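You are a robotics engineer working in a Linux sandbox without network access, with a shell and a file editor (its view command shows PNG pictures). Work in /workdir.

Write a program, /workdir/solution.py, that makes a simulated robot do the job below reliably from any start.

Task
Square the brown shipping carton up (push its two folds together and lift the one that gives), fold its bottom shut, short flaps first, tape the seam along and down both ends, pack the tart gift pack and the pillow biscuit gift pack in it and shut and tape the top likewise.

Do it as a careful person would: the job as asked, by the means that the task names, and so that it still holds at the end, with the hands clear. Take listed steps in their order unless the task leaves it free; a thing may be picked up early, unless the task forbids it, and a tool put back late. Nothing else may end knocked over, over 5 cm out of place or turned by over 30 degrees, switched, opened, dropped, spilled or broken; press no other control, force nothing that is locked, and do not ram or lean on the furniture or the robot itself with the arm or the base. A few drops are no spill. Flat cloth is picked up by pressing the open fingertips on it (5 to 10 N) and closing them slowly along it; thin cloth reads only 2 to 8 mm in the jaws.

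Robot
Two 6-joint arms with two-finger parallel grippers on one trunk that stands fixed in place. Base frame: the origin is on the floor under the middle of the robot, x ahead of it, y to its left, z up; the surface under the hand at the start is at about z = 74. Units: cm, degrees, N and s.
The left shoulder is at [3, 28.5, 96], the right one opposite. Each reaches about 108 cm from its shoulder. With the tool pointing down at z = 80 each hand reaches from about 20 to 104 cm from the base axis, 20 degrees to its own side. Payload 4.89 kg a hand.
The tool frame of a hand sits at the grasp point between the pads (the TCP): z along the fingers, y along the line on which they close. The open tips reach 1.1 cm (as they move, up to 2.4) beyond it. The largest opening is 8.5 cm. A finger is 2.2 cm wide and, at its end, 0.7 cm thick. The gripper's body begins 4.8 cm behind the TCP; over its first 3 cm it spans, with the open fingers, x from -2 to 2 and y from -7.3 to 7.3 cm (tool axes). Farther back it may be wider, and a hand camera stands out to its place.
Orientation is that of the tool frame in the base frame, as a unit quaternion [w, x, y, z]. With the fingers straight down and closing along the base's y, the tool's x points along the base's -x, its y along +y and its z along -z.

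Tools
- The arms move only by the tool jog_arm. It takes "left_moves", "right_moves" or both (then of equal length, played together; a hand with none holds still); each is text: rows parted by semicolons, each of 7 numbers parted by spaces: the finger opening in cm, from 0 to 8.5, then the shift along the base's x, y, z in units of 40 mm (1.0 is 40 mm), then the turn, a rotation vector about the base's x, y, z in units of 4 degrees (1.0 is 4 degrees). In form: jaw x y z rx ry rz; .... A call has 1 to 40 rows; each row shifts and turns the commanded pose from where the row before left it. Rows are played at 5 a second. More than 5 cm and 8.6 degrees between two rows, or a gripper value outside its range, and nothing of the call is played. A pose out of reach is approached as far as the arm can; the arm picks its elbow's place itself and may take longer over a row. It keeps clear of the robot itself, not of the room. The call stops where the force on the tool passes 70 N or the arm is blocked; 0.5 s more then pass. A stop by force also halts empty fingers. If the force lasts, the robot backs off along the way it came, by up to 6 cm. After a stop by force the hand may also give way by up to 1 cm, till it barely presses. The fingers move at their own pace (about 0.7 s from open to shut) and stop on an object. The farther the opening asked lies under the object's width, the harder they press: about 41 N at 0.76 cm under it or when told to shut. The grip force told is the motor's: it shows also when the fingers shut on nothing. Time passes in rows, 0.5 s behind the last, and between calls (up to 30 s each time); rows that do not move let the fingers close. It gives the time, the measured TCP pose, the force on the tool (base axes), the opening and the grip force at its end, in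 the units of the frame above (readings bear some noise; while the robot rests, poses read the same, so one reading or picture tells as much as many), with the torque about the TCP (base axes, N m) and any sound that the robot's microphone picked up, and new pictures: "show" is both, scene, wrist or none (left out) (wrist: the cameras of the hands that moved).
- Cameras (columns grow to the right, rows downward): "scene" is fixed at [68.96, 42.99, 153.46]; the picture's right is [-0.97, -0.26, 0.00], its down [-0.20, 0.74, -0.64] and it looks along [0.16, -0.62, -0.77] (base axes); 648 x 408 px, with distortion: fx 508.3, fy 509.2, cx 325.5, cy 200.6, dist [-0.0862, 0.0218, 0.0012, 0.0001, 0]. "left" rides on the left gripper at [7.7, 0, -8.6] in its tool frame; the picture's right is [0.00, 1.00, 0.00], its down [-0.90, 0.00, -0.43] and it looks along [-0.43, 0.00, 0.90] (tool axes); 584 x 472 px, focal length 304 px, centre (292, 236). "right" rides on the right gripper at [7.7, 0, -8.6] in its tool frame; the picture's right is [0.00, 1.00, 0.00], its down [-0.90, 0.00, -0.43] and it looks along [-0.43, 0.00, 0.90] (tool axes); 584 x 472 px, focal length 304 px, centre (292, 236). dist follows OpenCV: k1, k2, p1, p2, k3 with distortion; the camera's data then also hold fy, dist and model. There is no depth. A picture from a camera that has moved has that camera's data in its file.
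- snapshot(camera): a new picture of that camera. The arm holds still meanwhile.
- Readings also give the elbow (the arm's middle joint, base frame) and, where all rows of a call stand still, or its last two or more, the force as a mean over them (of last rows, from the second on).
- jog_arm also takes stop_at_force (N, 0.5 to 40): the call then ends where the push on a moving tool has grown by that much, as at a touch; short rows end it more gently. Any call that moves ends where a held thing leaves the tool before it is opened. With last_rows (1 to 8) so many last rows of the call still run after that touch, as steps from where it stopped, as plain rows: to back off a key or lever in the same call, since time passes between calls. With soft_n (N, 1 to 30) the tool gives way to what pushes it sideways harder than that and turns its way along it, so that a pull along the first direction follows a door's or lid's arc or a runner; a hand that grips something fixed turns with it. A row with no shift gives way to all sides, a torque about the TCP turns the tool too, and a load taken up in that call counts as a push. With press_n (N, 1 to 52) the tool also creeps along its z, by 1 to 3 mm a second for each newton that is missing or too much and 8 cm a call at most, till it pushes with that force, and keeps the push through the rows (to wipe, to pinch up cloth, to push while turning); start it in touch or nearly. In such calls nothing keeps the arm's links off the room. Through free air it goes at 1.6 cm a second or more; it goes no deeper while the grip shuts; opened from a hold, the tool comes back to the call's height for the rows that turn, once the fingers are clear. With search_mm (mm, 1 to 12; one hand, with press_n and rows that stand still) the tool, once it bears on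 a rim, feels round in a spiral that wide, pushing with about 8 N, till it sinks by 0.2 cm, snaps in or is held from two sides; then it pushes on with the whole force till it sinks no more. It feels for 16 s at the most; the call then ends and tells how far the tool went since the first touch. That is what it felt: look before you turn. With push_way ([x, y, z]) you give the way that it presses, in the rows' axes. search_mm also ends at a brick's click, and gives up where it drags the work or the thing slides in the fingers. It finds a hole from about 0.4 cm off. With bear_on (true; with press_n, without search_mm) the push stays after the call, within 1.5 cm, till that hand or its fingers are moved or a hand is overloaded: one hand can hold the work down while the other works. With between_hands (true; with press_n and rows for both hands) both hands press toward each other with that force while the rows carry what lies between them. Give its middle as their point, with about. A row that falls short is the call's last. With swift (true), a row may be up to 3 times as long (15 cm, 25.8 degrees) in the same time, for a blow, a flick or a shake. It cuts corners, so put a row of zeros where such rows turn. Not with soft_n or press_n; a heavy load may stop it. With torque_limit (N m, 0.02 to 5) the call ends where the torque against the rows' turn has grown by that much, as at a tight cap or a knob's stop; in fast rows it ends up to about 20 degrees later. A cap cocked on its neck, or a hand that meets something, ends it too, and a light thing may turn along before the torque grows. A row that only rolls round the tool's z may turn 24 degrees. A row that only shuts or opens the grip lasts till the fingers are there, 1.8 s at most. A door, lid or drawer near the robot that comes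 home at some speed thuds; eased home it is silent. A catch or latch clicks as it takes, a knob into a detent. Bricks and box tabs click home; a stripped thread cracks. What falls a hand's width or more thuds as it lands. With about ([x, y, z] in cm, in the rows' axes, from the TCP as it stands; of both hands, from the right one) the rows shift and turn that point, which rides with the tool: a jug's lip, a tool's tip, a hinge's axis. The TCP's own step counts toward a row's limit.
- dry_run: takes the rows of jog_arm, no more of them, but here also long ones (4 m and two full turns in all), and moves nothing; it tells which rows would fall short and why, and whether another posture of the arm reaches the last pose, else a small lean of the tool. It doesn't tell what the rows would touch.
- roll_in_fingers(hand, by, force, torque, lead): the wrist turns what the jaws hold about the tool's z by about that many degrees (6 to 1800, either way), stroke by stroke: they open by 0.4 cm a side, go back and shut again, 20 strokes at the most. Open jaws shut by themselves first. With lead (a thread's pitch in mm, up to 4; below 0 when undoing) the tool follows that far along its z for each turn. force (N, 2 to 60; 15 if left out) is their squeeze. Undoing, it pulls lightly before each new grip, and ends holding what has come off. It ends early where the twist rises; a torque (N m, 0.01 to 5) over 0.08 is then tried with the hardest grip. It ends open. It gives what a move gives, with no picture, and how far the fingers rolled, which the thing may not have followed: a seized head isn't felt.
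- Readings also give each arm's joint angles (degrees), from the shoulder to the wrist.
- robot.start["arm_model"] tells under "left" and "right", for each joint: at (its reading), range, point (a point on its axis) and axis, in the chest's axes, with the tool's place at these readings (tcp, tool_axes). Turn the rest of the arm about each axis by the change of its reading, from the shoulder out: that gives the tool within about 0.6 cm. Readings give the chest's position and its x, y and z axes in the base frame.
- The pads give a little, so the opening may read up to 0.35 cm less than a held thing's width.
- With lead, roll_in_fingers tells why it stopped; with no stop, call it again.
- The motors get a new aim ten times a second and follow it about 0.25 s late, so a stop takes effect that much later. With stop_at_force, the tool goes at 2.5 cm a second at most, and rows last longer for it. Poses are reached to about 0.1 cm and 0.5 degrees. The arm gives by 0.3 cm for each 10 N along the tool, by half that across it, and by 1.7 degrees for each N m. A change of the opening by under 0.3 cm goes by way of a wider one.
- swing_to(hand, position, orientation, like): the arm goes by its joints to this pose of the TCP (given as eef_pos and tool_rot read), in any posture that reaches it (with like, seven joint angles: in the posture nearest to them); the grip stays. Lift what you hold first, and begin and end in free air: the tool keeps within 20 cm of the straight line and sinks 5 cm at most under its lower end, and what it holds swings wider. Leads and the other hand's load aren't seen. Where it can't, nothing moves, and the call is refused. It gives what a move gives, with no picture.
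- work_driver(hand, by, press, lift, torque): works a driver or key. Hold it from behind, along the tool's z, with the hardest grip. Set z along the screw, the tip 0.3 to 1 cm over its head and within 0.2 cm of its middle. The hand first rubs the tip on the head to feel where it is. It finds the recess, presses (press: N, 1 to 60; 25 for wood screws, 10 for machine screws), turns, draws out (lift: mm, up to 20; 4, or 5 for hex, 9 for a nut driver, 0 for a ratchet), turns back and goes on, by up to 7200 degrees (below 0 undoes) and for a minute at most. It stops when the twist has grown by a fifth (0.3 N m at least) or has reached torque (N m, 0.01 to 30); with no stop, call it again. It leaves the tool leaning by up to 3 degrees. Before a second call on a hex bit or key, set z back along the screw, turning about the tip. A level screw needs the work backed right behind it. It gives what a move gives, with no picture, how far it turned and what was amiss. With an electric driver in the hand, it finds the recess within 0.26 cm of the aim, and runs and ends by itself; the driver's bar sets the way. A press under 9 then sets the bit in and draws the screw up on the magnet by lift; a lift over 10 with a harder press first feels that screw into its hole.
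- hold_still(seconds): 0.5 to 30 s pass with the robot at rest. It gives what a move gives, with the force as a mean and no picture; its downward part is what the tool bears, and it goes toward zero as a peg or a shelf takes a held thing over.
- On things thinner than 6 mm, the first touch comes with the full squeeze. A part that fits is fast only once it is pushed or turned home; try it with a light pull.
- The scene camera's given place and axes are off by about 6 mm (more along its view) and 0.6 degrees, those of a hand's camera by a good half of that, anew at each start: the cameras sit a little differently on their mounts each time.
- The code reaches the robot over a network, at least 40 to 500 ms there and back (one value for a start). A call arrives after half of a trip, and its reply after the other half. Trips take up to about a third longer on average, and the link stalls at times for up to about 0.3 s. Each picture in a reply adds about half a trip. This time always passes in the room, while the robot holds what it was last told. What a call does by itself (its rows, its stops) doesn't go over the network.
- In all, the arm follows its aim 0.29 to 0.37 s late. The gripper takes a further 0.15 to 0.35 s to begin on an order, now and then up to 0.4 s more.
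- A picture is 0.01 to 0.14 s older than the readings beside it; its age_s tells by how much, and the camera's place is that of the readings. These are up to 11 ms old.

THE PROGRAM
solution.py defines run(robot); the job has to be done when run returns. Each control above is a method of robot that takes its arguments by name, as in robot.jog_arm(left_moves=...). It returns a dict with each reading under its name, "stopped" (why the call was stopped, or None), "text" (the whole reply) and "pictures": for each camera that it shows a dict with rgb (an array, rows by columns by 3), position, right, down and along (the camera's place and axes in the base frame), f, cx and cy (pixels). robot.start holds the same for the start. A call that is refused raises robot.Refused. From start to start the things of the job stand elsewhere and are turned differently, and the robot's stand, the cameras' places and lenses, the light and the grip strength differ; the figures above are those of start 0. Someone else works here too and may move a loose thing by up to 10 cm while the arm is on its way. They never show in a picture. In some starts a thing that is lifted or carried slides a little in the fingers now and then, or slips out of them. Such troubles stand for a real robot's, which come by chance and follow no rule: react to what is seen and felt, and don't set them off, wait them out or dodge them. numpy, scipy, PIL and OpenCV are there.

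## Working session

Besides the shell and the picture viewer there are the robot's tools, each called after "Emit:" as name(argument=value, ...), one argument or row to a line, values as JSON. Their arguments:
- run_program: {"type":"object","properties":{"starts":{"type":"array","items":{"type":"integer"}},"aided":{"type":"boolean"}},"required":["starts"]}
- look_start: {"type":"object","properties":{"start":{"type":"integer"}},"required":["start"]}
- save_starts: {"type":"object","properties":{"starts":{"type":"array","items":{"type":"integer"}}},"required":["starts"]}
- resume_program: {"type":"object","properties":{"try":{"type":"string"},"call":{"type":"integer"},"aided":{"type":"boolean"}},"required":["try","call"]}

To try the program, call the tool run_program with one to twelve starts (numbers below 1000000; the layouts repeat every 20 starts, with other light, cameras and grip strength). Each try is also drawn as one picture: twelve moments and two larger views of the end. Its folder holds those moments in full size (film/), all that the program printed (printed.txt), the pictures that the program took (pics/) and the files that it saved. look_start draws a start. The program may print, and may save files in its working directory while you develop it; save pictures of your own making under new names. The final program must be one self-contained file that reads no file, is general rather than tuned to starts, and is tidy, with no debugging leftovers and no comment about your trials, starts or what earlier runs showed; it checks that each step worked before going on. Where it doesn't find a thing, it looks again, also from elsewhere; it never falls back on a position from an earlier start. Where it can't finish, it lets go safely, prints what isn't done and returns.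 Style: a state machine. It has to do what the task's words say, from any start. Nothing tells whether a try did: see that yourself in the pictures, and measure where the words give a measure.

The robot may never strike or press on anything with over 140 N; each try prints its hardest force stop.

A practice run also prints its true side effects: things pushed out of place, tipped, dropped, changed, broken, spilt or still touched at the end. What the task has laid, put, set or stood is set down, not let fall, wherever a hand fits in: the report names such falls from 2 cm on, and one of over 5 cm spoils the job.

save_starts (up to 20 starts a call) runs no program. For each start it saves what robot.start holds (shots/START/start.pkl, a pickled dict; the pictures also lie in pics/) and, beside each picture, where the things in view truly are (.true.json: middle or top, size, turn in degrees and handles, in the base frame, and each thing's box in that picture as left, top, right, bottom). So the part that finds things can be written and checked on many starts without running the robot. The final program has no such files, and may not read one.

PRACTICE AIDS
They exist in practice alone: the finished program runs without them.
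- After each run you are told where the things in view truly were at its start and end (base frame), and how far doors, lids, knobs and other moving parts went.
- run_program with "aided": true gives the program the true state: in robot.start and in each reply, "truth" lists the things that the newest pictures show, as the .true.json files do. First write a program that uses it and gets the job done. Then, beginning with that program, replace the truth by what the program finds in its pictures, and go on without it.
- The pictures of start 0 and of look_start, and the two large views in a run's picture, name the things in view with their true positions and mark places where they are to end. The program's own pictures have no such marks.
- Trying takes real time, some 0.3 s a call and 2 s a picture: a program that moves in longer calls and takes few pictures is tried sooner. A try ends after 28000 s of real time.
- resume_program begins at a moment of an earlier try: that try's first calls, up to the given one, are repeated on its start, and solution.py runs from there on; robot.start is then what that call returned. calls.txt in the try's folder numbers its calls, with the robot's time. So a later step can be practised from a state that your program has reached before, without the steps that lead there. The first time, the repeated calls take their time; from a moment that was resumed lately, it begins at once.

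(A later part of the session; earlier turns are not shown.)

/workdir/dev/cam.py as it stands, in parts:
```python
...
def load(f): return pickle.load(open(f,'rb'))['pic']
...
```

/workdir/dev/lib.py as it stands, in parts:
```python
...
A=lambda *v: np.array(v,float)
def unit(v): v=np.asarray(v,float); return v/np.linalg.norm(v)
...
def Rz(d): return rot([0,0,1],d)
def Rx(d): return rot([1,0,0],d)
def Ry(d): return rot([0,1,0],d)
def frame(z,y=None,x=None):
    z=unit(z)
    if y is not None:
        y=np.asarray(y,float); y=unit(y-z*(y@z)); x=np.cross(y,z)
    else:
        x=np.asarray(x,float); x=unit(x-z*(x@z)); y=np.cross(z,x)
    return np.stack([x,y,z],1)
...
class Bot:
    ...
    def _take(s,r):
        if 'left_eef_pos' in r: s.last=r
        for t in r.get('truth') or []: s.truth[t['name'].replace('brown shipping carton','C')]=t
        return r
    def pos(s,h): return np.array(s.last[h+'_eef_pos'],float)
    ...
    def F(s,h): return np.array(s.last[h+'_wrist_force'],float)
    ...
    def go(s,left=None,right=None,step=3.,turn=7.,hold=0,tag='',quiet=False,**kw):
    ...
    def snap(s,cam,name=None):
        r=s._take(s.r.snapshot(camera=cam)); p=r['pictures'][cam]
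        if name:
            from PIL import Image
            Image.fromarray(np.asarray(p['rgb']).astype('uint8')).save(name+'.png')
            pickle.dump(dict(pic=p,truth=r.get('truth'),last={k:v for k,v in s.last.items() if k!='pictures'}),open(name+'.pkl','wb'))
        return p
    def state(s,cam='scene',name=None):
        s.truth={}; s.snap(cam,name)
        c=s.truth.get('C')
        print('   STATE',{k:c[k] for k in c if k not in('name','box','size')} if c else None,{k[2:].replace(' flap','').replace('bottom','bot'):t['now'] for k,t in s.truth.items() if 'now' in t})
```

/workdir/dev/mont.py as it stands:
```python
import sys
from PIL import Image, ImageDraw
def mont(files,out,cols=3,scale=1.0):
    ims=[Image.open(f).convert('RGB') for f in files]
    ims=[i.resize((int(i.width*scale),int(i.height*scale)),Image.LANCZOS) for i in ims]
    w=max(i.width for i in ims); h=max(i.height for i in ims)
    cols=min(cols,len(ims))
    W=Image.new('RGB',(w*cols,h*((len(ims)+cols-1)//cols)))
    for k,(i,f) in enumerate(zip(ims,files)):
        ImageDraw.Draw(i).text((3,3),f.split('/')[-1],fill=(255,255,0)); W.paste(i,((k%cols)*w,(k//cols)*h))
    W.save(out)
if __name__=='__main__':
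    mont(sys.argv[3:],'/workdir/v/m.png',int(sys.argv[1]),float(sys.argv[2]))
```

```bash
cd /workdir; head -18 runs/005_start19/printed.txt | cut -c1-170
```

```text
   STATE {'centre': [76.6, -5.8, 77.3], 'yaw': -91.0, 'tilt': 18, 'foot_top_z': [74.0, 80.6]} {'left wall': 2.1, 'left bot': 0.0, 'left top': 0.0, 'back wall': 178.0, 'fr
[-0.01 -0.46 -0.89] [-0.02 -1.    0.  ]
[lean] t=30.9 STOP stopped in row 9 (right hand): the held thing left the tool; the commanded pose is now the measured one L p[76.53  4.23 76.46] F[ 0.3  3.1 -1.3] T[ 0.0
   STATE {'centre': [76.4, -7.6, 74.5], 'yaw': -91.0, 'tilt': 1, 'foot_top_z': [74.1, 74.9]} {'left wall': 50.4, 'left bot': 0.0, 'left top': 0.0, 'back wall': 129.6, 'ba
[60] t=32.9  R p[ 76.12 -25.83  88.46] F[-0.5 -3.3  1.7] T[-0.07  0.03  0.1 ] w5.16 
   STATE {'centre': [76.6, -7.7, 74.5], 'yaw': -90.0, 'tilt': 2, 'foot_top_z': [74.0, 75.0]} {'left wall': 61.2, 'left bot': 0.0, 'left top': 0.0, 'back wall': 118.8, 'ri
[70] t=35.7  R p[ 76.17 -23.47  89.59] F[-3.1 -4.2  6.7] T[-0.03  0.21  0.15] w5.18 
   STATE {'centre': [76.7, -7.7, 74.5], 'yaw': -90.0, 'tilt': 2, 'foot_top_z': [74.0, 75.0]} {'left wall': 72.4, 'left bot': 0.0, 'left top': 0.0, 'back wall': 107.6, 'ri
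[80] t=37.7  R p[ 76.2  -21.16  90.18] F[-2.2 -4.   9. ] T[0.03 0.27 0.16] w5.22 
   STATE {'centre': [76.7, -7.7, 74.5], 'yaw': -90.0, 'tilt': 2, 'foot_top_z': [74.0, 75.1]} {'left wall': 82.5, 'left bot': 0.0, 'left top': 0.0, 'back wall': 97.5, 'rig
[90] t=40.4  R p[ 76.28 -18.99  90.36] F[-4.  -8.1 12.1] T[-0.05  0.11  0.28] w5.30 
   STATE {'centre': [76.8, -7.7, 74.6], 'yaw': -90.0, 'tilt': 3, 'foot_top_z': [74.0, 75.3]} {'left wall': 92.0, 'left bot': 0.0, 'left top': 0.0, 'back wall': 88.1, 'rig
[95] t=42.4  R p[ 76.34 -17.7   90.32] F[ -3.2 -18.1  14.1] T[-0.22  0.14  0.35] w5.30 
   STATE {'centre': [76.9, -7.8, 74.7], 'yaw': -90.0, 'tilt': 3, 'foot_top_z': [74.0, 75.5]} {'left wall': 98.0, 'left bot': 0.0, 'left top': 0.0, 'back wall': 82.0, 'rig
[90] t=44.4  R p[ 76.32 -18.46  90.36] F[ -1.4 -11.6  16.4] T[-0.05  0.16  0.39] w5.24 
   STATE {'centre': [76.9, -7.8, 74.7], 'yaw': -90.0, 'tilt': 3, 'foot_top_z': [74.0, 75.4]} {'left wall': 94.8, 'left bot': 0.0, 'left top': 0.0, 'back wall': 85.2, 'rig
[85] t=46.5  R p[ 76.28 -19.68  90.32] F[-1.8 -3.2 19.9] T[0.17 0.22 0.37] w5.35 
   STATE {'centre': [76.9, -7.9, 74.5], 'yaw': -90.0, 'tilt': 2, 'foot_top_z': [74.0, 75.0]} {'left wall': 89.2, 'left bot': 0.0, 'left top': 0.0, 'back wall': 90.9, 'rig
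```

View /workdir/runs/005_start19/film.png

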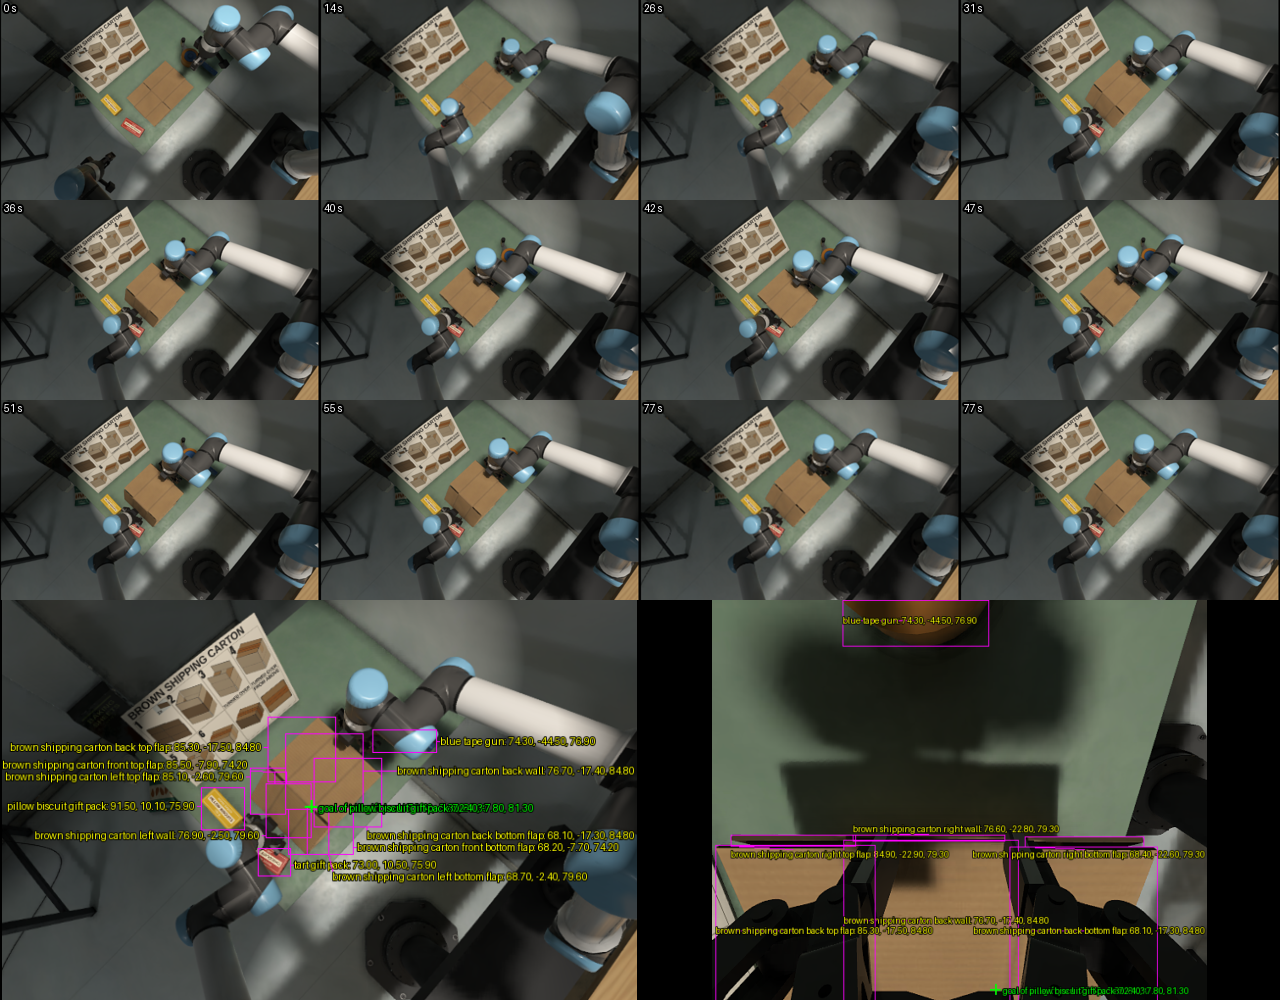

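```bash
cd /workdir
cat > dev/kin.py <<'E'
import numpy as np, pickle
from lib import *
M=pickle.load(open('/workdir/shots/0/start.pkl','rb'))['arm_model']
IDX=[0,1,3,4,5,6]
def rod(a,t):
    K=np.array([[0,-a[2],a[1]],[a[2],0,-a[0]],[-a[1],a[0],0]]); return np.eye(3)+np.sin(t)*K+(1-np.cos(t))*K@K
class Arm:
    def __init__(s,h):
        m=M[h]; s.h=h; s.q0=np.array(m['at'])[IDX]; s.P=np.array(m['point'])[IDX]+[0,0,96]; s.ax=np.array([unit(a) for a in np.array(m['axis'])[IDX]])
        s.tcp=np.array(m['tcp'])+[0,0,96]; s.Rt=np.array(m['tool_axes']).T; s.lim=np.array(m['range'])[IDX]
    def fk(s,q):
        R=np.eye(3); t=np.zeros(3); P=[];AX=[]
        for i in range(6):
            p=R@s.P[i]+t; a=R@s.ax[i]; P.append(p); AX.append(a)
            Q=rod(a,np.radians(q[i]-s.q0[i])); R=Q@R; t=Q@(t-p)+p
        return R@s.tcp+t,R@s.Rt,np.array(P),np.array(AX)
    def ik(s,p,R,q):
        q=np.array(q,float)
        for it in range(40):
            p1,R1,P,AX=s.fk(q); e=np.r_[p-p1,20*Rot.from_matrix(R@R1.T).as_rotvec()]
            if np.linalg.norm(e)<.02: break
            J=np.vstack([np.cross(AX,p1-P).T,20*AX.T]); d=np.degrees(np.linalg.solve(J.T@J+1.*np.eye(6),J.T@e))
            q=np.clip(q+d*min(1,15/np.abs(d).max()),s.lim[:,0],s.lim[:,1])
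        return q,np.linalg.norm(e)
    def track(s,way,q=None):
        q=s.q0 if q is None else q; out=[]
        for p,R in way:
            p0,R0,_,_=s.fk(q); w=Rot.from_matrix(R@R0.T).as_rotvec(); n=int(max(np.linalg.norm(p-p0)/5,np.linalg.norm(w)/.2))+1
            for k in range(1,n+1): q,e=s.ik(p0+(p-p0)*k/n,Rot.from_rotvec(w*k/n).as_matrix()@R0,q)
            out.append((q,e))
        return out
    def balls(s,q,jaw=4):
        p,R,P,AX=s.fk(q); inw=unit(P[4]-P[3]); S=[]
        def cap(a,b,r,name):
            for t in np.linspace(0,1,int(np.linalg.norm(b-a)/2)+2): S.append((*(a+(b-a)*t),r,name))
        cap(P[1],P[2]+inw*13.2,6,0); cap(P[2]-inw*1,P[2]+inw*14,6,0)
        cap(P[2],P[3],4.5,1); cap(P[3]-inw*2,P[4],4.3,2)
        w=p-R[:,2]*24.2; d=unit(w-P[4]); cap(P[4]-d*2,w,4.2,3); cap(w-R[:,2]*2,p-R[:,2]*12,4,4)
        L=lambda x,y,z: p+R@A(x,y,z)
        cap(L(4,0,-11.5),L(8,0,-9.9),1.9,5); cap(L(-4,0,-11),L(-4,0,-9.5),2.1,5)
        for g in (1,-1):
            cap(L(0,g*(jaw/2+.4),1.2),L(0,g*(jaw/2+.6),-1),1.,6); cap(L(0,g*(jaw/2+1.2),-2.5),L(0,g*5.6,-7),1.6,5); cap(L(0,g*5.6,-7),L(0,0,-8),1.8,5)
        return np.array(S)
ARM={h:Arm(h) for h in ('left','right')}
def gap(a,b):
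    D=np.linalg.norm(a[:,None,:3]-b[None,:,:3],axis=2)-a[:,None,3]-b[None,:,3]; i,j=np.unravel_index(D.argmin(),D.shape); return round(D[i,j],1),int(a[i,4]),int(b[j,4])
def boxgap(S,c,R,half):
    d=np.abs((S[:,:3]-c)@R)-half; D=np.linalg.norm(np.maximum(d,0),axis=1)+np.minimum(d.max(1),0)-S[:,3]; return round(D.min(),1),int(S[D.argmin(),4])
def room(S,gun):
    gx,gy=gun
    wall=(S[:,1]-S[:,3]).min()-(gy-20.5)
    tab=boxgap(S[S[:,4]<6],A(gx+18.7,gy+21.5,72),np.eye(3),A(34,41,2))[0]
    leaf=boxgap(S,A(gx+28,gy+25,87.3),Ry(33),A(.5,32,16))[0]
    return dict(wall=round(wall,1),table=tab,leaf=leaf)
E
cat > solution.py <<'E'
import sys; sys.path.insert(0,'/workdir/dev')
from lib import *
def run(robot):
    b=Bot(robot)
    c=b.truth['C']; th=np.radians(c['yaw']); ex=A(np.cos(th),np.sin(th),0); ez=A(-np.sin(th),np.cos(th),0); up=A(0,0,1)
    o=A(*c['centre'][:2],74.0)
    RL=frame(-up,x=-ex); RR=frame(-up,x=ex)
    pl=o-12.5*ex; pr=o+26.7*ex
    b.go(left=(pl+15*up,RL,5.),right=(pr+15*up,RR,5.),quiet=1)
    b.go(left=(pl+4*up,RL),right=(pr+4*up,RR),quiet=1)
    b.go(left=(pl+2.3*up,RL),right=(pr+2.3*up,RR),step=.5)
    b.go(left=(pl+2.3*up+1.2*ex,RL),quiet=1)
    b.go(right=(b.pos('right')-3*ex,RR),stop_at_force=6,step=.1,tag='touch')
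    def st():
        b.truth={}; b.snap('scene'); print('   ',b.truth['C']['centre'],b.truth['C']['tilt'],[t['now'] for k,t in b.truth.items() if 'wall' in k][:1])
    def rel(d,n=3):
        r=b._take(robot.jog_arm(right_moves=';'.join(['5 %f %f %f 0 0 0'%tuple(d/4/n)]*n+['5 0 0 0 0 0 0']*3))); print(b.pos('right'),b.F('right'),b.F('left'),b.last['right_gripper_width'],r['stopped'],end=''); st()
    rel(-.4*ex); rel(2.0*up-.1*ex,6)
    for k in range(7): rel(-.2*ex)
    for k in range(3): rel(1*up)
E
```

```text
(no output)
```

Emit:
run_program(
  starts=[19],
  aided=true,
)

```text
start 19: the program ran to its end; ended at 38 s after 29 calls; force stops 0; side effects: parcel is still touched; parcel right is still touched; parcel left is still touched; picture: runs/006_start19/film.png
truly, at the start (base frame, cm): brown shipping carton middle [76.4, -8.3, 74.2], turned -91.0 degrees; tart gift pack middle [73.0, 10.5, 75.9], turned 12.0 degrees; brown shipping carton inside top [72.0, -8.2, 81.3], turned -91.0 degrees; pillow biscuit gift pack middle [91.5, 10.1, 75.9], turned 178.0 degrees; brown shipping carton back bottom flap middle [67.5, -22.1, 75.1], turned to 0.0 degrees (shut 90.0, open 0.0); blue tape gun middle [74.3, -44.5, 76.9], turned 2.0 degrees; brown shipping carton back wall middle [76.1, -22.3, 75.1], turned to 178.0 degrees (shut 90.0, open 0.0); brown shipping carton back top flap middle [84.7, -22.5, 75.1], turned to 0.0 degrees (shut 90.0, open 0.0); brown shipping carton front bottom flap middle [67.8, -8.2, 74.2], turned to 0.0 degrees (shut 90.0, open 0.0); brown shipping carton left bottom flap middle [68.3, -5.1, 74.8], turned to 0.0 degrees (shut 90.0, open 0.0); brown shipping carton left wall middle [76.5, -5.3,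 74.8], turned to 2.0 degrees (shut 90.0, open 0.0); brown shipping carton front top flap middle [85.1, -8.5, 74.2], turned to 0.0 degrees (shut 90.0, open 0.0); brown shipping carton left top flap middle [84.7, -5.5, 74.8], turned to 0.0 degrees (shut 90.0, open 0.0)
truly, at the end (base frame, cm): brown shipping carton middle [76.5, -7.1, 75.6], turned -91.0 degrees; tart gift pack middle [73.0, 10.5, 75.9], turned 12.0 degrees; brown shipping carton inside top [72.1, -5.9, 82.7], turned -91.0 degrees; pillow biscuit gift pack middle [91.5, 10.1, 75.9], turned 178.0 degrees; brown shipping carton left wall middle [76.6, -4.0, 75.8], turned to 2.0 degrees (shut 90.0, open 0.0); brown shipping carton right wall middle [76.1, -23.9, 78.4], turned to 2.0 degrees (shut 90.0, open 0.0); brown shipping carton back wall middle [76.2, -20.8, 78.6], turned to 178.0 degrees (shut 90.0, open 0.0); brown shipping carton left bottom flap middle [68.4, -3.8, 75.8], turned to 0.0 degrees (shut 90.0, open 0.0); brown shipping carton left top flap middle [84.8, -4.2, 75.8], turned to 0.0 degrees (shut 90.0, open 0.0); brown shipping carton right top flap middle [84.3, -24.0, 78.4], turned to -0.0 degrees (shut 90.0, open 0.0); brown shipping carton right bottom flap middle [67.9, -23.6, 78.4], turned to -0.0 degrees (shut 90.0, open 0.0); blue tape gun middle [74.3, -44.5, 76.9], turned 2.0 degrees; brown shipping carton front bottom flap middle [67.9, -6.8, 75.6], turned to 0.0 degrees (shut 90.0, open 0.0); brown shipping carton front top flap middle [85.1, -7.3, 75.7], turned to -0.0 degrees (shut 90.0, open 0.0); brown shipping carton back top flap middle [84.8, -21.0, 78.6], turned to 0.0 degrees (shut 90.0, open 0.0); brown shipping carton back bottom flap middle [67.5, -20.5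, 78.6], turned to 0.0 degrees (shut 90.0, open 0.0)
truly, parts that move: brown shipping carton back bottom flap turns from 90 (shut) to 0 (open) degrees: 0 at the start, 0 to 0 on the way, 0 at the end; brown shipping carton back wall turns from 90 (shut) to 0 (open) degrees: 178 at the start, 178 to 178 on the way, 178 at the end; brown shipping carton back top flap turns from 90 (shut) to 0 (open) degrees: 0 at the start, 0 to 0 on the way, 0 at the end; brown shipping carton front bottom flap turns from 90 (shut) to 0 (open) degrees: 0 at the start, 0 to 0 on the way, 0 at the end; brown shipping carton left bottom flap turns from 90 (shut) to 0 (open) degrees: 0 at the start, 0 to 0 on the way, 0 at the end; brown shipping carton left wall turns from 90 (shut) to 0 (open) degrees: 2 at the start, 2 to 2 on the way, 2 at the end; brown shipping carton front top flap turns from 90 (shut) to 0 (open) degrees: 0 at the start, 0 to 0 on the way, -0 at the end; brown shipping carton left top flap turns from 90 (shut) to 0 (open) degrees: 0 at the start, 0 to 0 on the way, 0 at the end
[] t=6.5  L p[76.54  4.17 76.25] F[ 0.8 -0.5  0.3] T[0.   0.03 0.  ] w5.01 R p[ 75.91 -34.97  76.37] F[-0.7  1.   0.6] T[-0.03  0.01 -0.02] w5.04 
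[touch] t=12.8 STOP stopped in row 24 (right hand): the force on the tool changed by as much as was asked; the commanded pose now lies on the row's line, as far along as the tool got R p[ 75.94 -32.97  76.47] F[ 0.5 -1.1 -0.2] T[ 0.    0.02 -0.01] w5.04 
[ 75.99 -32.79  76.48] [ 0.3 -6.2  0.4] [-0.4  5.8  0.4] 5.04 None    [76.5, -7.7, 74.2] 0 [2.0]
[ 75.89 -32.71  78.4 ] [-0.4 -6.8  0.4] [0.3 5.9 0.2] 5.04 None    [76.4, -7.7, 74.7] 3 [2.0]
[ 75.96 -32.62  78.48] [ 0.4 -8.1 -0.7] [-0.1  7.5  0.3] 5.04 None    [76.5, -7.6, 74.8] 3 [2.0]
[ 75.91 -32.52  78.42] [  0.  -11.3   1. ] [0.8 9.5 0.6] 5.04 None    [76.5, -7.5, 74.7] 3 [2.0]
[ 75.98 -32.4   78.39] [  0.3 -14.5   0.9] [ 0.1 12.3  1.6] 5.04 None    [76.5, -7.4, 74.7] 3 [2.0]
[ 75.97 -32.31  78.39] [ -0.8 -15.4   0.2] [-0.6 15.   1.2] 5.04 None    [76.5, -7.3, 74.7] 3 [2.0]
[ 75.96 -32.22  78.47] [ -0.4 -17.7   1.1] [-0.3 16.8  1.8] 5.04 None    [76.5, -7.2, 74.8] 3 [2.0]
[ 75.94 -32.11  78.43] [  0.2 -21.7   0.7] [-0.6 20.1  1.4] 5.04 None    [76.5, -7.1, 74.7] 3 [2.0]
[ 75.92 -31.97  78.5 ] [ -0.2 -24.8   1.7] [ 0.  22.9  1.7] 5.04 None    [76.5, -7.0, 74.8] 3 [2.0]
[ 75.93 -31.86  79.49] [  0.1 -22.2   1. ] [ 0.1 23.3  2.2] 5.04 None    [76.5, -7.0, 75.1] 5 [2.0]
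[ 75.96 -31.83  80.46] [  0.4 -20.9   2.2] [ 0.1 21.3  1.9] 5.04 None    [76.5, -7.0, 75.3] 7 [2.0]
[ 75.98 -31.77  81.53] [ -0.2 -19.1   2.6] [ 0.6 20.2  1.2] 5.04 None    [76.5, -7.1, 75.6] 9 [2.0]
```

```bash
cd /workdir; cat > solution.py <<'E'
import sys; sys.path.insert(0,'/workdir/dev')
from lib import *
up=A(0,0,1)
def run(robot):
    b=Bot(robot)
    def st():
        b.truth={}; b.snap('scene'); a=[t['now'] for k,t in b.truth.items() if k in('C left wall','C right wall')][:1]; print('   ',b.truth['C']['tilt'],a); return a[0]
    for name,leanL,zL,leanR,zR,lift in (('flat',0,.15,0,.15,0),('edge',7,.35,20,.84,1.5),('edge0',7,.35,20,.84,0),('edgeR',0,.15,20,.84,1.5)):
        b.snap('scene'); print(name)
        c=b.truth['C']; th=np.radians(c['yaw']); ex=A(np.cos(th),np.sin(th),0); ez=A(-np.sin(th),np.cos(th),0)
        o=A(*c['centre'][:2],74.0)
        RL=frame(-up*np.cos(np.radians(leanL))+ex*np.sin(np.radians(leanL)),x=-ex); RR=frame(-up*np.cos(np.radians(leanR))-ex*np.sin(np.radians(leanR)),x=ex)
        cl=RL@A(-1.1,0,2.1); cr=RR@A(-1.1,0,2.1)
        pl=o-10.6*ex+zL*up-cl; pr=o+24.8*ex+zR*up-cr
        b.go(left=(pl+4*up,RL,5.),right=(pr+4*up,RR,5.),quiet=1)
        b.go(left=(pl,RL),right=(pr,RR),step=.5,quiet=1)
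        b.go(left=(pl+.5*ex,RL),quiet=1)
        b.go(right=(b.pos('right')-3*ex,RR),stop_at_force=6,step=.1,quiet=1)
        def rel(d,n=3):
            r=b._take(robot.jog_arm(right_moves=';'.join(['5 %f %f %f 0 0 0'%tuple(d/4/n)]*n+['5 0 0 0 0 0 0']*3))); print(' ',(b.pos('right')-o)@ex,np.round((b.pos('right')+cr)[2],2),np.round((b.pos('left')+cl)[2],2),b.F('right'),r['stopped'] or '',end=''); return st()
        rel(-.5*ex)
        if lift: rel(lift*up-.1*ex,6)
        for k in range(7):
            if rel(-.5*ex)>3 or np.linalg.norm(b.F('right'))>48: break
        b.go(right=(pr+.3*ex,RR),step=.3,quiet=1); b.go(left=(pl+4*up-.5*ex,RL),right=(pr+4*up,RR),quiet=1); st()
E
```

```text
(no output)
```

Emit:
run_program(
  starts=[19],
  aided=true,
)

```text
start 19: the program ran to its end; ended at 96 s after 74 calls; force stops 0; side effects: none; picture: runs/007_start19/film.png
truly, at the start (base frame, cm): brown shipping carton middle [76.4, -8.3, 74.2], turned -91.0 degrees; tart gift pack middle [73.0, 10.5, 75.9], turned 12.0 degrees; brown shipping carton inside top [72.0, -8.2, 81.3], turned -91.0 degrees; pillow biscuit gift pack middle [91.5, 10.1, 75.9], turned 178.0 degrees; brown shipping carton back bottom flap middle [67.5, -22.1, 75.1], turned to 0.0 degrees (shut 90.0, open 0.0); blue tape gun middle [74.3, -44.5, 76.9], turned 2.0 degrees; brown shipping carton back wall middle [76.1, -22.3, 75.1], turned to 178.0 degrees (shut 90.0, open 0.0); brown shipping carton back top flap middle [84.7, -22.5, 75.1], turned to 0.0 degrees (shut 90.0, open 0.0); brown shipping carton front bottom flap middle [67.8, -8.2, 74.2], turned to 0.0 degrees (shut 90.0, open 0.0); brown shipping carton left bottom flap middle [68.3, -5.1, 74.8],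 turned to 0.0 degrees (shut 90.0, open 0.0); brown shipping carton left wall middle [76.5, -5.3, 74.8], turned to 2.0 degrees (shut 90.0, open 0.0); brown shipping carton front top flap middle [85.1, -8.5, 74.2], turned to 0.0 degrees (shut 90.0, open 0.0); brown shipping carton left top flap middle [84.7, -5.5, 74.8], turned to 0.0 degrees (shut 90.0, open 0.0)
truly, at the end (base frame, cm): brown shipping carton middle [76.2, -6.8, 74.2], turned -91.0 degrees; tart gift pack middle [73.0, 10.5, 75.9], turned 12.0 degrees; brown shipping carton inside top [71.7, -6.7, 81.3], turned -91.0 degrees; pillow biscuit gift pack middle [91.5, 10.1, 75.9], turned 178.0 degrees; brown shipping carton left wall middle [76.2, -3.8, 74.8], turned to 2.0 degrees (shut 90.0, open 0.0); blue tape gun middle [74.3, -44.5, 76.9], turned 2.0 degrees; brown shipping carton right wall middle [75.7, -23.8, 74.4], turned to 2.0 degrees (shut 90.0, open 0.0); brown shipping carton left bottom flap middle [68.0, -3.6, 74.8], turned to 0.0 degrees (shut 90.0, open 0.0); brown shipping carton left top flap middle [84.5, -4.0, 74.8], turned to 0.0 degrees (shut 90.0, open 0.0); brown shipping carton back wall middle [75.8, -20.8, 75.1], turned to 178.0 degrees (shut 90.0, open 0.0); brown shipping carton right top flap middle [84.0, -24.0, 74.4], turned to -0.0 degrees (shut 90.0, open 0.0); brown shipping carton right bottom flap middle [67.5, -23.6, 74.4], turned to -0.0 degrees (shut 90.0, open 0.0); brown shipping carton front bottom flap middle [67.5, -6.6, 74.2], turned to 0.1 degrees (shut 90.0, open 0.0); brown shipping carton front top flap middle [84.8, -7.0, 74.2], turned to 0.0 degrees (shut 90.0, open 0.0); brown shipping carton back top flap middle [84.4, -21.0, 75.1], turned to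 0.0 degrees (shut 90.0, open 0.0); brown shipping carton back bottom flap middle [67.2, -20.5, 75.1], turned to 0.0 degrees (shut 90.0, open 0.0)
truly, parts that move: brown shipping carton back bottom flap turns from 90 (shut) to 0 (open) degrees: 0 at the start, 0 to 0 on the way, 0 at the end; brown shipping carton back wall turns from 90 (shut) to 0 (open) degrees: 178 at the start, 171.6 to 178 on the way, 178 at the end; brown shipping carton back top flap turns from 90 (shut) to 0 (open) degrees: 0 at the start, 0 to 0 on the way, 0 at the end; brown shipping carton front bottom flap turns from 90 (shut) to 0 (open) degrees: 0 at the start, 0 to 0.1 on the way, 0.1 at the end; brown shipping carton left bottom flap turns from 90 (shut) to 0 (open) degrees: 0 at the start, 0 to 0 on the way, 0 at the end; brown shipping carton left wall turns from 90 (shut) to 0 (open) degrees: 2 at the start, 2 to 8.5 on the way, 2 at the end; brown shipping carton front top flap turns from 90 (shut) to 0 (open) degrees: 0 at the start, 0 to 0 on the way, 0 at the end; brown shipping carton left top flap turns from 90 (shut) to 0 (open) degrees: 0 at the start, 0 to 0 on the way, 0 at the end
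flat
  24.51394606711556 74.17 74.24 [ 0.  -7.  -0.2]     0 [2.0]
  24.252938521988654 74.19 74.28 [ -0.5 -12.7  -0.5]     0 [2.0]
  23.9629826903933 74.2 74.28 [  0.8 -19.7   0.1]     0 [2.0]
  23.70180062120203 74.21 74.28 [ -1.1 -25.6   0.4]     0 [2.0]
  23.44271284078323 74.24 74.29 [ -0.2 -33.5   0. ]     0 [2.1]
  23.172579439026634 74.18 74.3 [ -0.4 -39.5   0.9]     0 [2.0]
  22.911397369835363 74.2 74.32 [ -1.1 -46.2   3.3]     0 [2.0]
  22.671259398933454 74.27 74.31 [ -1.1 -51.5  -0.4]     0 [2.2]
    0 [2.0]
edge
  25.13489878249875 74.82 74.33 [-0.4 -7.3  0. ]     0 [2.0]
  25.014568010951244 76.32 74.33 [ 0.8 -8.5 -0.4]     3 [2.0]
  24.723739559034026 76.42 74.3 [ -0.3 -12.   -0.3]     0 [8.5]
    0 [2.0]
edge0
  25.12437673335407 74.87 74.34 [ 0.  -5.7 -0.6]     0 [2.0]
  24.884762334645288 74.89 74.37 [  0.5 -11.6  -0.7]     0 [2.0]
  24.57341335663182 75.03 74.38 [  0.2 -18.1   0.4]     0 [2.6]
  24.332402765408048 74.94 74.38 [ -0.3 -25.5   0.2]     0 [2.3]
  24.052096362635513 74.94 74.39 [  0.  -32.1   0.6]     0 [2.1]
  23.720924954783293 75.02 74.38 [ -0.6 -35.7   0.6]     0 [2.8]
  23.481136032010134 75.09 74.39 [ -0.1 -43.9   0.4]     0 [3.1]
    0 [2.0]
edgeR
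  25.244183932708467 74.78 74.11 [-0.1 -5.2 -0.2]     0 [2.0]
  25.13315354185503 76.22 74.1 [ 1.4 -6.7 -0.4]     2 [2.0]
  24.794426993952463 76.28 74.12 [ -0.3 -12.2   0.3]     0 [8.2]
    0 [2.0]
```

```bash
cd /workdir; cat $(ls -d runs/*/ | tail -1)printed.txt | sed -E 's/([0-9]\.[0-9]{2})[0-9]+/\1/g'
```

```text
flat
  24.51 74.17 74.24 [ 0.  -7.  -0.2]     0 [2.0]
  24.25 74.19 74.28 [ -0.5 -12.7  -0.5]     0 [2.0]
  23.96 74.2 74.28 [  0.8 -19.7   0.1]     0 [2.0]
  23.70 74.21 74.28 [ -1.1 -25.6   0.4]     0 [2.0]
  23.44 74.24 74.29 [ -0.2 -33.5   0. ]     0 [2.1]
  23.17 74.18 74.3 [ -0.4 -39.5   0.9]     0 [2.0]
  22.91 74.2 74.32 [ -1.1 -46.2   3.3]     0 [2.0]
  22.67 74.27 74.31 [ -1.1 -51.5  -0.4]     0 [2.2]
    0 [2.0]
edge
  25.13 74.82 74.33 [-0.4 -7.3  0. ]     0 [2.0]
  25.01 76.32 74.33 [ 0.8 -8.5 -0.4]     3 [2.0]
  24.72 76.42 74.3 [ -0.3 -12.   -0.3]     0 [8.5]
    0 [2.0]
edge0
  25.12 74.87 74.34 [ 0.  -5.7 -0.6]     0 [2.0]
  24.88 74.89 74.37 [  0.5 -11.6  -0.7]     0 [2.0]
  24.57 75.03 74.38 [  0.2 -18.1   0.4]     0 [2.6]
  24.33 74.94 74.38 [ -0.3 -25.5   0.2]     0 [2.3]
  24.05 74.94 74.39 [  0.  -32.1   0.6]     0 [2.1]
  23.72 75.02 74.38 [ -0.6 -35.7   0.6]     0 [2.8]
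  23.48 75.09 74.39 [ -0.1 -43.9   0.4]     0 [3.1]
    0 [2.0]
edgeR
  25.24 74.78 74.11 [-0.1 -5.2 -0.2]     0 [2.0]
  25.13 76.22 74.1 [ 1.4 -6.7 -0.4]     2 [2.0]
  24.79 76.28 74.12 [ -0.3 -12.2   0.3]     0 [8.2]
    0 [2.0]
```

```bash
cd /workdir
cat > solution.py <<'E'
import sys; sys.path.insert(0,'/workdir/dev')
from lib import *
up=A(0,0,1); X=A(1,0,0); Y=A(0,1,0)
TG=frame([1,0,-1],[0,1,0]); tG=A(-20.8,3.1,0)
def run(robot):
    b=Bot(robot)
    g=b.truth['blue tape gun']; RG=Rz(g['yaw']); o=A(*g['centre'])+RG@A(13.95,-4.9,0)
    T=lambda o,R,j=None:(o+R@tG,R@TG,j)
    RL=Rx(-30)@frame(-up,x=Y)
    b.go(right=T(o+8*up-4*X,RG,5.),left=(A(76,-5,85),RL,8.5))
    b.go(right=T(o,RG),left=(A(76,-5,77.5),RL),step=1.5)
    b.go(right=T(o,RG,0.),hold=6,tag='grip')
    b.go(right=T(o+10*up,RG),step=1.5,hold=3,tag='lift')
    b.go(left=(A(76,-5,74),RL),stop_at_force=10,step=.3)
    G=lambda t: Ry(-t)@np.stack([-up,X,-Y],1)
    b.go(right=[T(A(90,-30,92),RG),T(A(86,-20,82),G(0))],hold=3,tag='ready'); b.snap('left','t0'); b.state()
    print(b.truth.get('blue tape gun'))
    b.go(right=T(A(86,-20,75),G(0)),stop_at_force=8,step=.3,tag='touch'); b.snap('left','t1')
    z=b.pos('right')[2]-(G(0)@tG)[2]-.2; print(z)
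    b.go(right=T(A(86,-20,z),G(0)),hold=3)
    for k,x in enumerate((84,81,78,74)):
        b.go(right=T(A(x,-20,z),G(0)),step=.5,tag=x); b.snap('left','t%d'%(k+2))
    b.state(); print(list(b.truth))
    b.go(right=T(A(72,-20,z+3),G(0)),step=.5,tag='up'); b.snap('left','t6')
    b.go(right=T(A(72,-20,z+5),G(-20)),step=.5,turn=3,tag='tilt'); b.snap('left','t7')
    b.go(right=T(A(72,-20,z+7),G(-40)),step=.5,turn=3,tag='tilt'); b.snap('left','t8')
E
```

```text
(no output)
```

Emit:
run_program(
  starts=[19],
  aided=true,
)

```text
start 19: the program ran to its end; ended at 46 s after 26 calls; force stops 0; side effects: parcel left bottom is still touched; parcel gun is still touched; picture: runs/008_start19/film.png
truly, at the start (base frame, cm): brown shipping carton middle [76.4, -8.3, 74.2], turned -91.0 degrees; tart gift pack middle [73.0, 10.5, 75.9], turned 12.0 degrees; brown shipping carton inside top [72.0, -8.2, 81.3], turned -91.0 degrees; pillow biscuit gift pack middle [91.5, 10.1, 75.9], turned 178.0 degrees; brown shipping carton back bottom flap middle [67.5, -22.1, 75.1], turned to 0.0 degrees (shut 90.0, open 0.0); blue tape gun middle [74.3, -44.5, 76.9], turned 2.0 degrees; brown shipping carton back wall middle [76.1, -22.3, 75.1], turned to 178.0 degrees (shut 90.0, open 0.0); brown shipping carton back top flap middle [84.7, -22.5, 75.1], turned to 0.0 degrees (shut 90.0, open 0.0); brown shipping carton front bottom flap middle [67.8, -8.2, 74.2], turned to 0.0 degrees (shut 90.0, open 0.0); brown shipping carton left bottom flap middle [68.3, -5.1, 74.8], turned to 0.0 degrees (shut 90.0, open 0.0); brown shipping carton left wall middle [76.5, -5.3, 74.8], turned to 2.0 degrees (shut 90.0, open 0.0); brown shipping carton front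 top flap middle [85.1, -8.5, 74.2], turned to 0.0 degrees (shut 90.0, open 0.0); brown shipping carton left top flap middle [84.7, -5.5, 74.8], turned to 0.0 degrees (shut 90.0, open 0.0)
truly, at the end (base frame, cm): brown shipping carton middle [76.5, -8.4, 74.2], turned -91.0 degrees; tart gift pack middle [73.0, 10.5, 75.9], turned 12.0 degrees; brown shipping carton inside top [72.0, -8.3, 81.3], turned -91.0 degrees; pillow biscuit gift pack middle [91.5, 10.1, 75.9], turned 178.0 degrees; brown shipping carton left wall middle [76.6, -5.4, 74.8], turned to 2.0 degrees (shut 90.0, open 0.0); brown shipping carton left bottom flap middle [68.3, -5.2, 74.8], turned to 0.3 degrees (shut 90.0, open 0.0); brown shipping carton left top flap middle [84.8, -5.6, 74.8], turned to 0.0 degrees (shut 90.0, open 0.0); brown shipping carton front bottom flap middle [67.9, -8.2, 74.2], turned to 0.1 degrees (shut 90.0, open 0.0); blue tape gun middle [83.1, -19.9, 91.7], turned 179.0 degrees; brown shipping carton front top flap middle [85.1, -8.6, 74.2], turned to 0.1 degrees (shut 90.0, open 0.0); brown shipping carton back wall middle [76.1, -22.4, 75.1], turned to 178.0 degrees (shut 90.0, open 0.0); brown shipping carton back bottom flap middle [67.5, -22.2, 75.1], turned to 0.0 degrees (shut 90.0, open 0.0); brown shipping carton back top flap middle [84.8, -22.6, 75.0], turned to 0.4 degrees (shut 90.0, open 0.0); carton leaflet middle [111.5, -10.5, 87.3], turned -94.0 degrees
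truly, parts that move: brown shipping carton back bottom flap turns from 90 (shut) to 0 (open) degrees: 0 at the start, 0 to 0 on the way, 0 at the end; brown shipping carton back wall turns from 90 (shut) to 0 (open) degrees: 178 at the start, 178 to 178 on the way, 178 at the end; brown shipping carton back top flap turns from 90 (shut) to 0 (open) degrees: 0 at the start, 0 to 0.6 on the way, 0.4 at the end; brown shipping carton front bottom flap turns from 90 (shut) to 0 (open) degrees: 0 at the start, 0 to 0.1 on the way, 0.1 at the end; brown shipping carton left bottom flap turns from 90 (shut) to 0 (open) degrees: 0 at the start, 0 to 0.3 on the way, 0.3 at the end; brown shipping carton left wall turns from 90 (shut) to 0 (open) degrees: 2 at the start, 2 to 2 on the way, 2 at the end; brown shipping carton front top flap turns from 90 (shut) to 0 (open) degrees: 0 at the start, 0 to 0.1 on the way, 0.1 at the end; brown shipping carton left top flap turns from 90 (shut) to 0 (open) degrees: 0 at the start, 0 to 0 on the way, 0 at the end
0.03] w5.06 
[grip] t=7.8  R p[ 67.55 -46.62  77.05] F[ 0.1 -0.1  1.4] T[-0.06 -0.26  0.15] w2.19 
[lift] t=10.5  R p[ 67.49 -46.61  86.8 ] F[-0.4 -0.5 -4.5] T[-0.08  0.38 -0.01] w2.19 
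[] t=12.7 STOP stopped in row 8 (left hand): the force on the tool changed by as much as was asked; the commanded pose now lies on the row's line, as far along as the tool got L p[76.08 -5.02 76.4 ] F[-0.2 -0.7  1.6] T[0.   0.07 0.  ] w8.52 
[ready] t=19.5  R p[ 89.16 -20.06 102.82] F[ 0.  -0.1 -3.5] T[-0.01  0.06  0.  ] w2.19 
   STATE {'centre': [76.5, -8.4, 74.2], 'yaw': -91.0, 'tilt': 0, 'foot_top_z': [74.0, 74.3]} {'left wall': 2.0, 'left bot': 0.2, 'left top': 0.0, 'front bot': 0.0, 'front top': 0.0, 'back wall': 178.0, 'back bot': 0.0, 'back top': 0.0}
{'name': 'blue tape gun', 'centre': [90.9, -19.8, 95.9], 'size': [30.7, 12.5, 5.8], 'yaw': 83.0, 'tilt': 91, 'foot_top_z': [80.4, 111.3], 'handles': [[89.2, -20.0, 105.2]]}
[touch] t=24.8 STOP stopped in row 22 (right hand): the force on the tool changed by as much as was asked; the commanded pose now lies on the row's line, as far along as the tool got R p[ 89.11 -20.06  97.48] F[ 0.2 -0.2 -1.4] T[-0.02  0.09  0.  ] w2.19 
76.48
[] t=26.7  R p[ 89.11 -20.08  97.45] F[ 0.7 -0.5  1.9] T[-0.14  0.24  0.01] w2.19 
[84] t=28.4  R p[ 87.18 -20.02  97.45] F[1.6 0.1 4.5] T[-0.1   0.13  0.04] w2.19 
[81] t=30.9  R p[ 84.   -20.05  97.45] F[1.9 1.  8.9] T[-0.12  0.24  0.03] w2.19 
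[78] t=33.1  R p[ 81.27 -19.95  97.46] F[ 1.8  0.1 11.3] T[-0.09  0.27  0.05] w2.19 
[74] t=36.0  R p[ 77.15 -20.05  97.41] F[ 2.9 -0.9 17.9] T[-0.01  0.28  0.  ] w2.19 
   STATE {'centre': [76.4, -8.4, 74.2], 'yaw': -91.0, 'tilt': 0, 'foot_top_z': [74.0, 74.5]} {'left wall': 2.0, 'left bot': 0.3, 'left top': 0.0, 'front bot': 0.1, 'front top': 0.1, 'back wall': 178.0, 'back bot': 0.0, 'back top': 0.4}
['C', 'tart gift pack', 'C inside', 'pillow biscuit gift pack', 'C left wall', 'C left bottom flap', 'C left top flap', 'C front bottom flap', 'blue tape gun', 'C front top flap', 'C back wall', 'C back bottom flap', 'C back top flap', 'carton leaflet']
[up] t=38.7  R p[ 74.87 -19.88  99.55] F[ 0.6 -0.9 -4.3] T[-0.02  0.07 -0.01] w2.19 
[tilt] t=42.8  R p[ 82.08 -19.96  99.92] F[ 0.2  0.7 -3.8] T[ 0.02 -0.05  0.01] w2.19 
[tilt] t=45.6  R p[ 85.05 -20.07  98.5 ] F[ 0.6 -0.7 -4.6] T[ 0.01 -0.14 -0.01] w2.19 right hand out of reach, approached as far as the arm can: row 8 (row 8: joint 3 at its end (1 is at the shoulder); short by 0.7 cm and 2.0 degrees)
```

```bash
cd /workdir; cat > dev/last.sh <<'E'
#!/bin/bash
# prints last run's text, and montage of pictures with given prefix
D=$(ls -d /workdir/runs/*/ | tail -1)
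if [ -n "$1" ]; then python3 /workdir/dev/mont.py ${2:-3} ${3:-1} $(ls -v $D$1*.png); fi
echo $D
E
chmod +x dev/last.sh; D=$(dev/last.sh t); head -12 $D/printed.txt | cut -c1-220
```

```text
[] t=3.8  L p[76.   -4.99 84.95] F[ 0.3  0.1 -1.1] T[-0.02  0.    0.01] w8.52 R p[ 63.53 -46.51  84.87] F[0.4 0.1 0.1] T[ 0.03  0.04 -0.02] w5.06 
[] t=5.7  L p[76.05 -5.11 77.59] F[-0.3 -0.9  0.9] T[-0.01  0.01  0.02] w8.52 R p[ 67.48 -46.41  76.81] F[ 0.2 -0.4  0. ] T[-0.03  0.01 -0.03] w5.06 
[grip] t=7.8  R p[ 67.55 -46.62  77.05] F[ 0.1 -0.1  1.4] T[-0.06 -0.26  0.15] w2.19 
[lift] t=10.5  R p[ 67.49 -46.61  86.8 ] F[-0.4 -0.5 -4.5] T[-0.08  0.38 -0.01] w2.19 
[] t=12.7 STOP stopped in row 8 (left hand): the force on the tool changed by as much as was asked; the commanded pose now lies on the row's line, as far along as the tool got L p[76.08 -5.02 76.4 ] F[-0.2 -0.7  1.6] T[0
[ready] t=19.5  R p[ 89.16 -20.06 102.82] F[ 0.  -0.1 -3.5] T[-0.01  0.06  0.  ] w2.19 
   STATE {'centre': [76.5, -8.4, 74.2], 'yaw': -91.0, 'tilt': 0, 'foot_top_z': [74.0, 74.3]} {'left wall': 2.0, 'left bot': 0.2, 'left top': 0.0, 'front bot': 0.0, 'front top': 0.0, 'back wall': 178.0, 'back bot': 0.0, '
{'name': 'blue tape gun', 'centre': [90.9, -19.8, 95.9], 'size': [30.7, 12.5, 5.8], 'yaw': 83.0, 'tilt': 91, 'foot_top_z': [80.4, 111.3], 'handles': [[89.2, -20.0, 105.2]]}
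[touch] t=24.8 STOP stopped in row 22 (right hand): the force on the tool changed by as much as was asked; the commanded pose now lies on the row's line, as far along as the tool got R p[ 89.11 -20.06  97.48] F[ 0.2 -0.2
76.48
[] t=26.7  R p[ 89.11 -20.08  97.45] F[ 0.7 -0.5  1.9] T[-0.14  0.24  0.01] w2.19 
[84] t=28.4  R p[ 87.18 -20.02  97.45] F[1.6 0.1 4.5] T[-0.1   0.13  0.04] w2.19 
```

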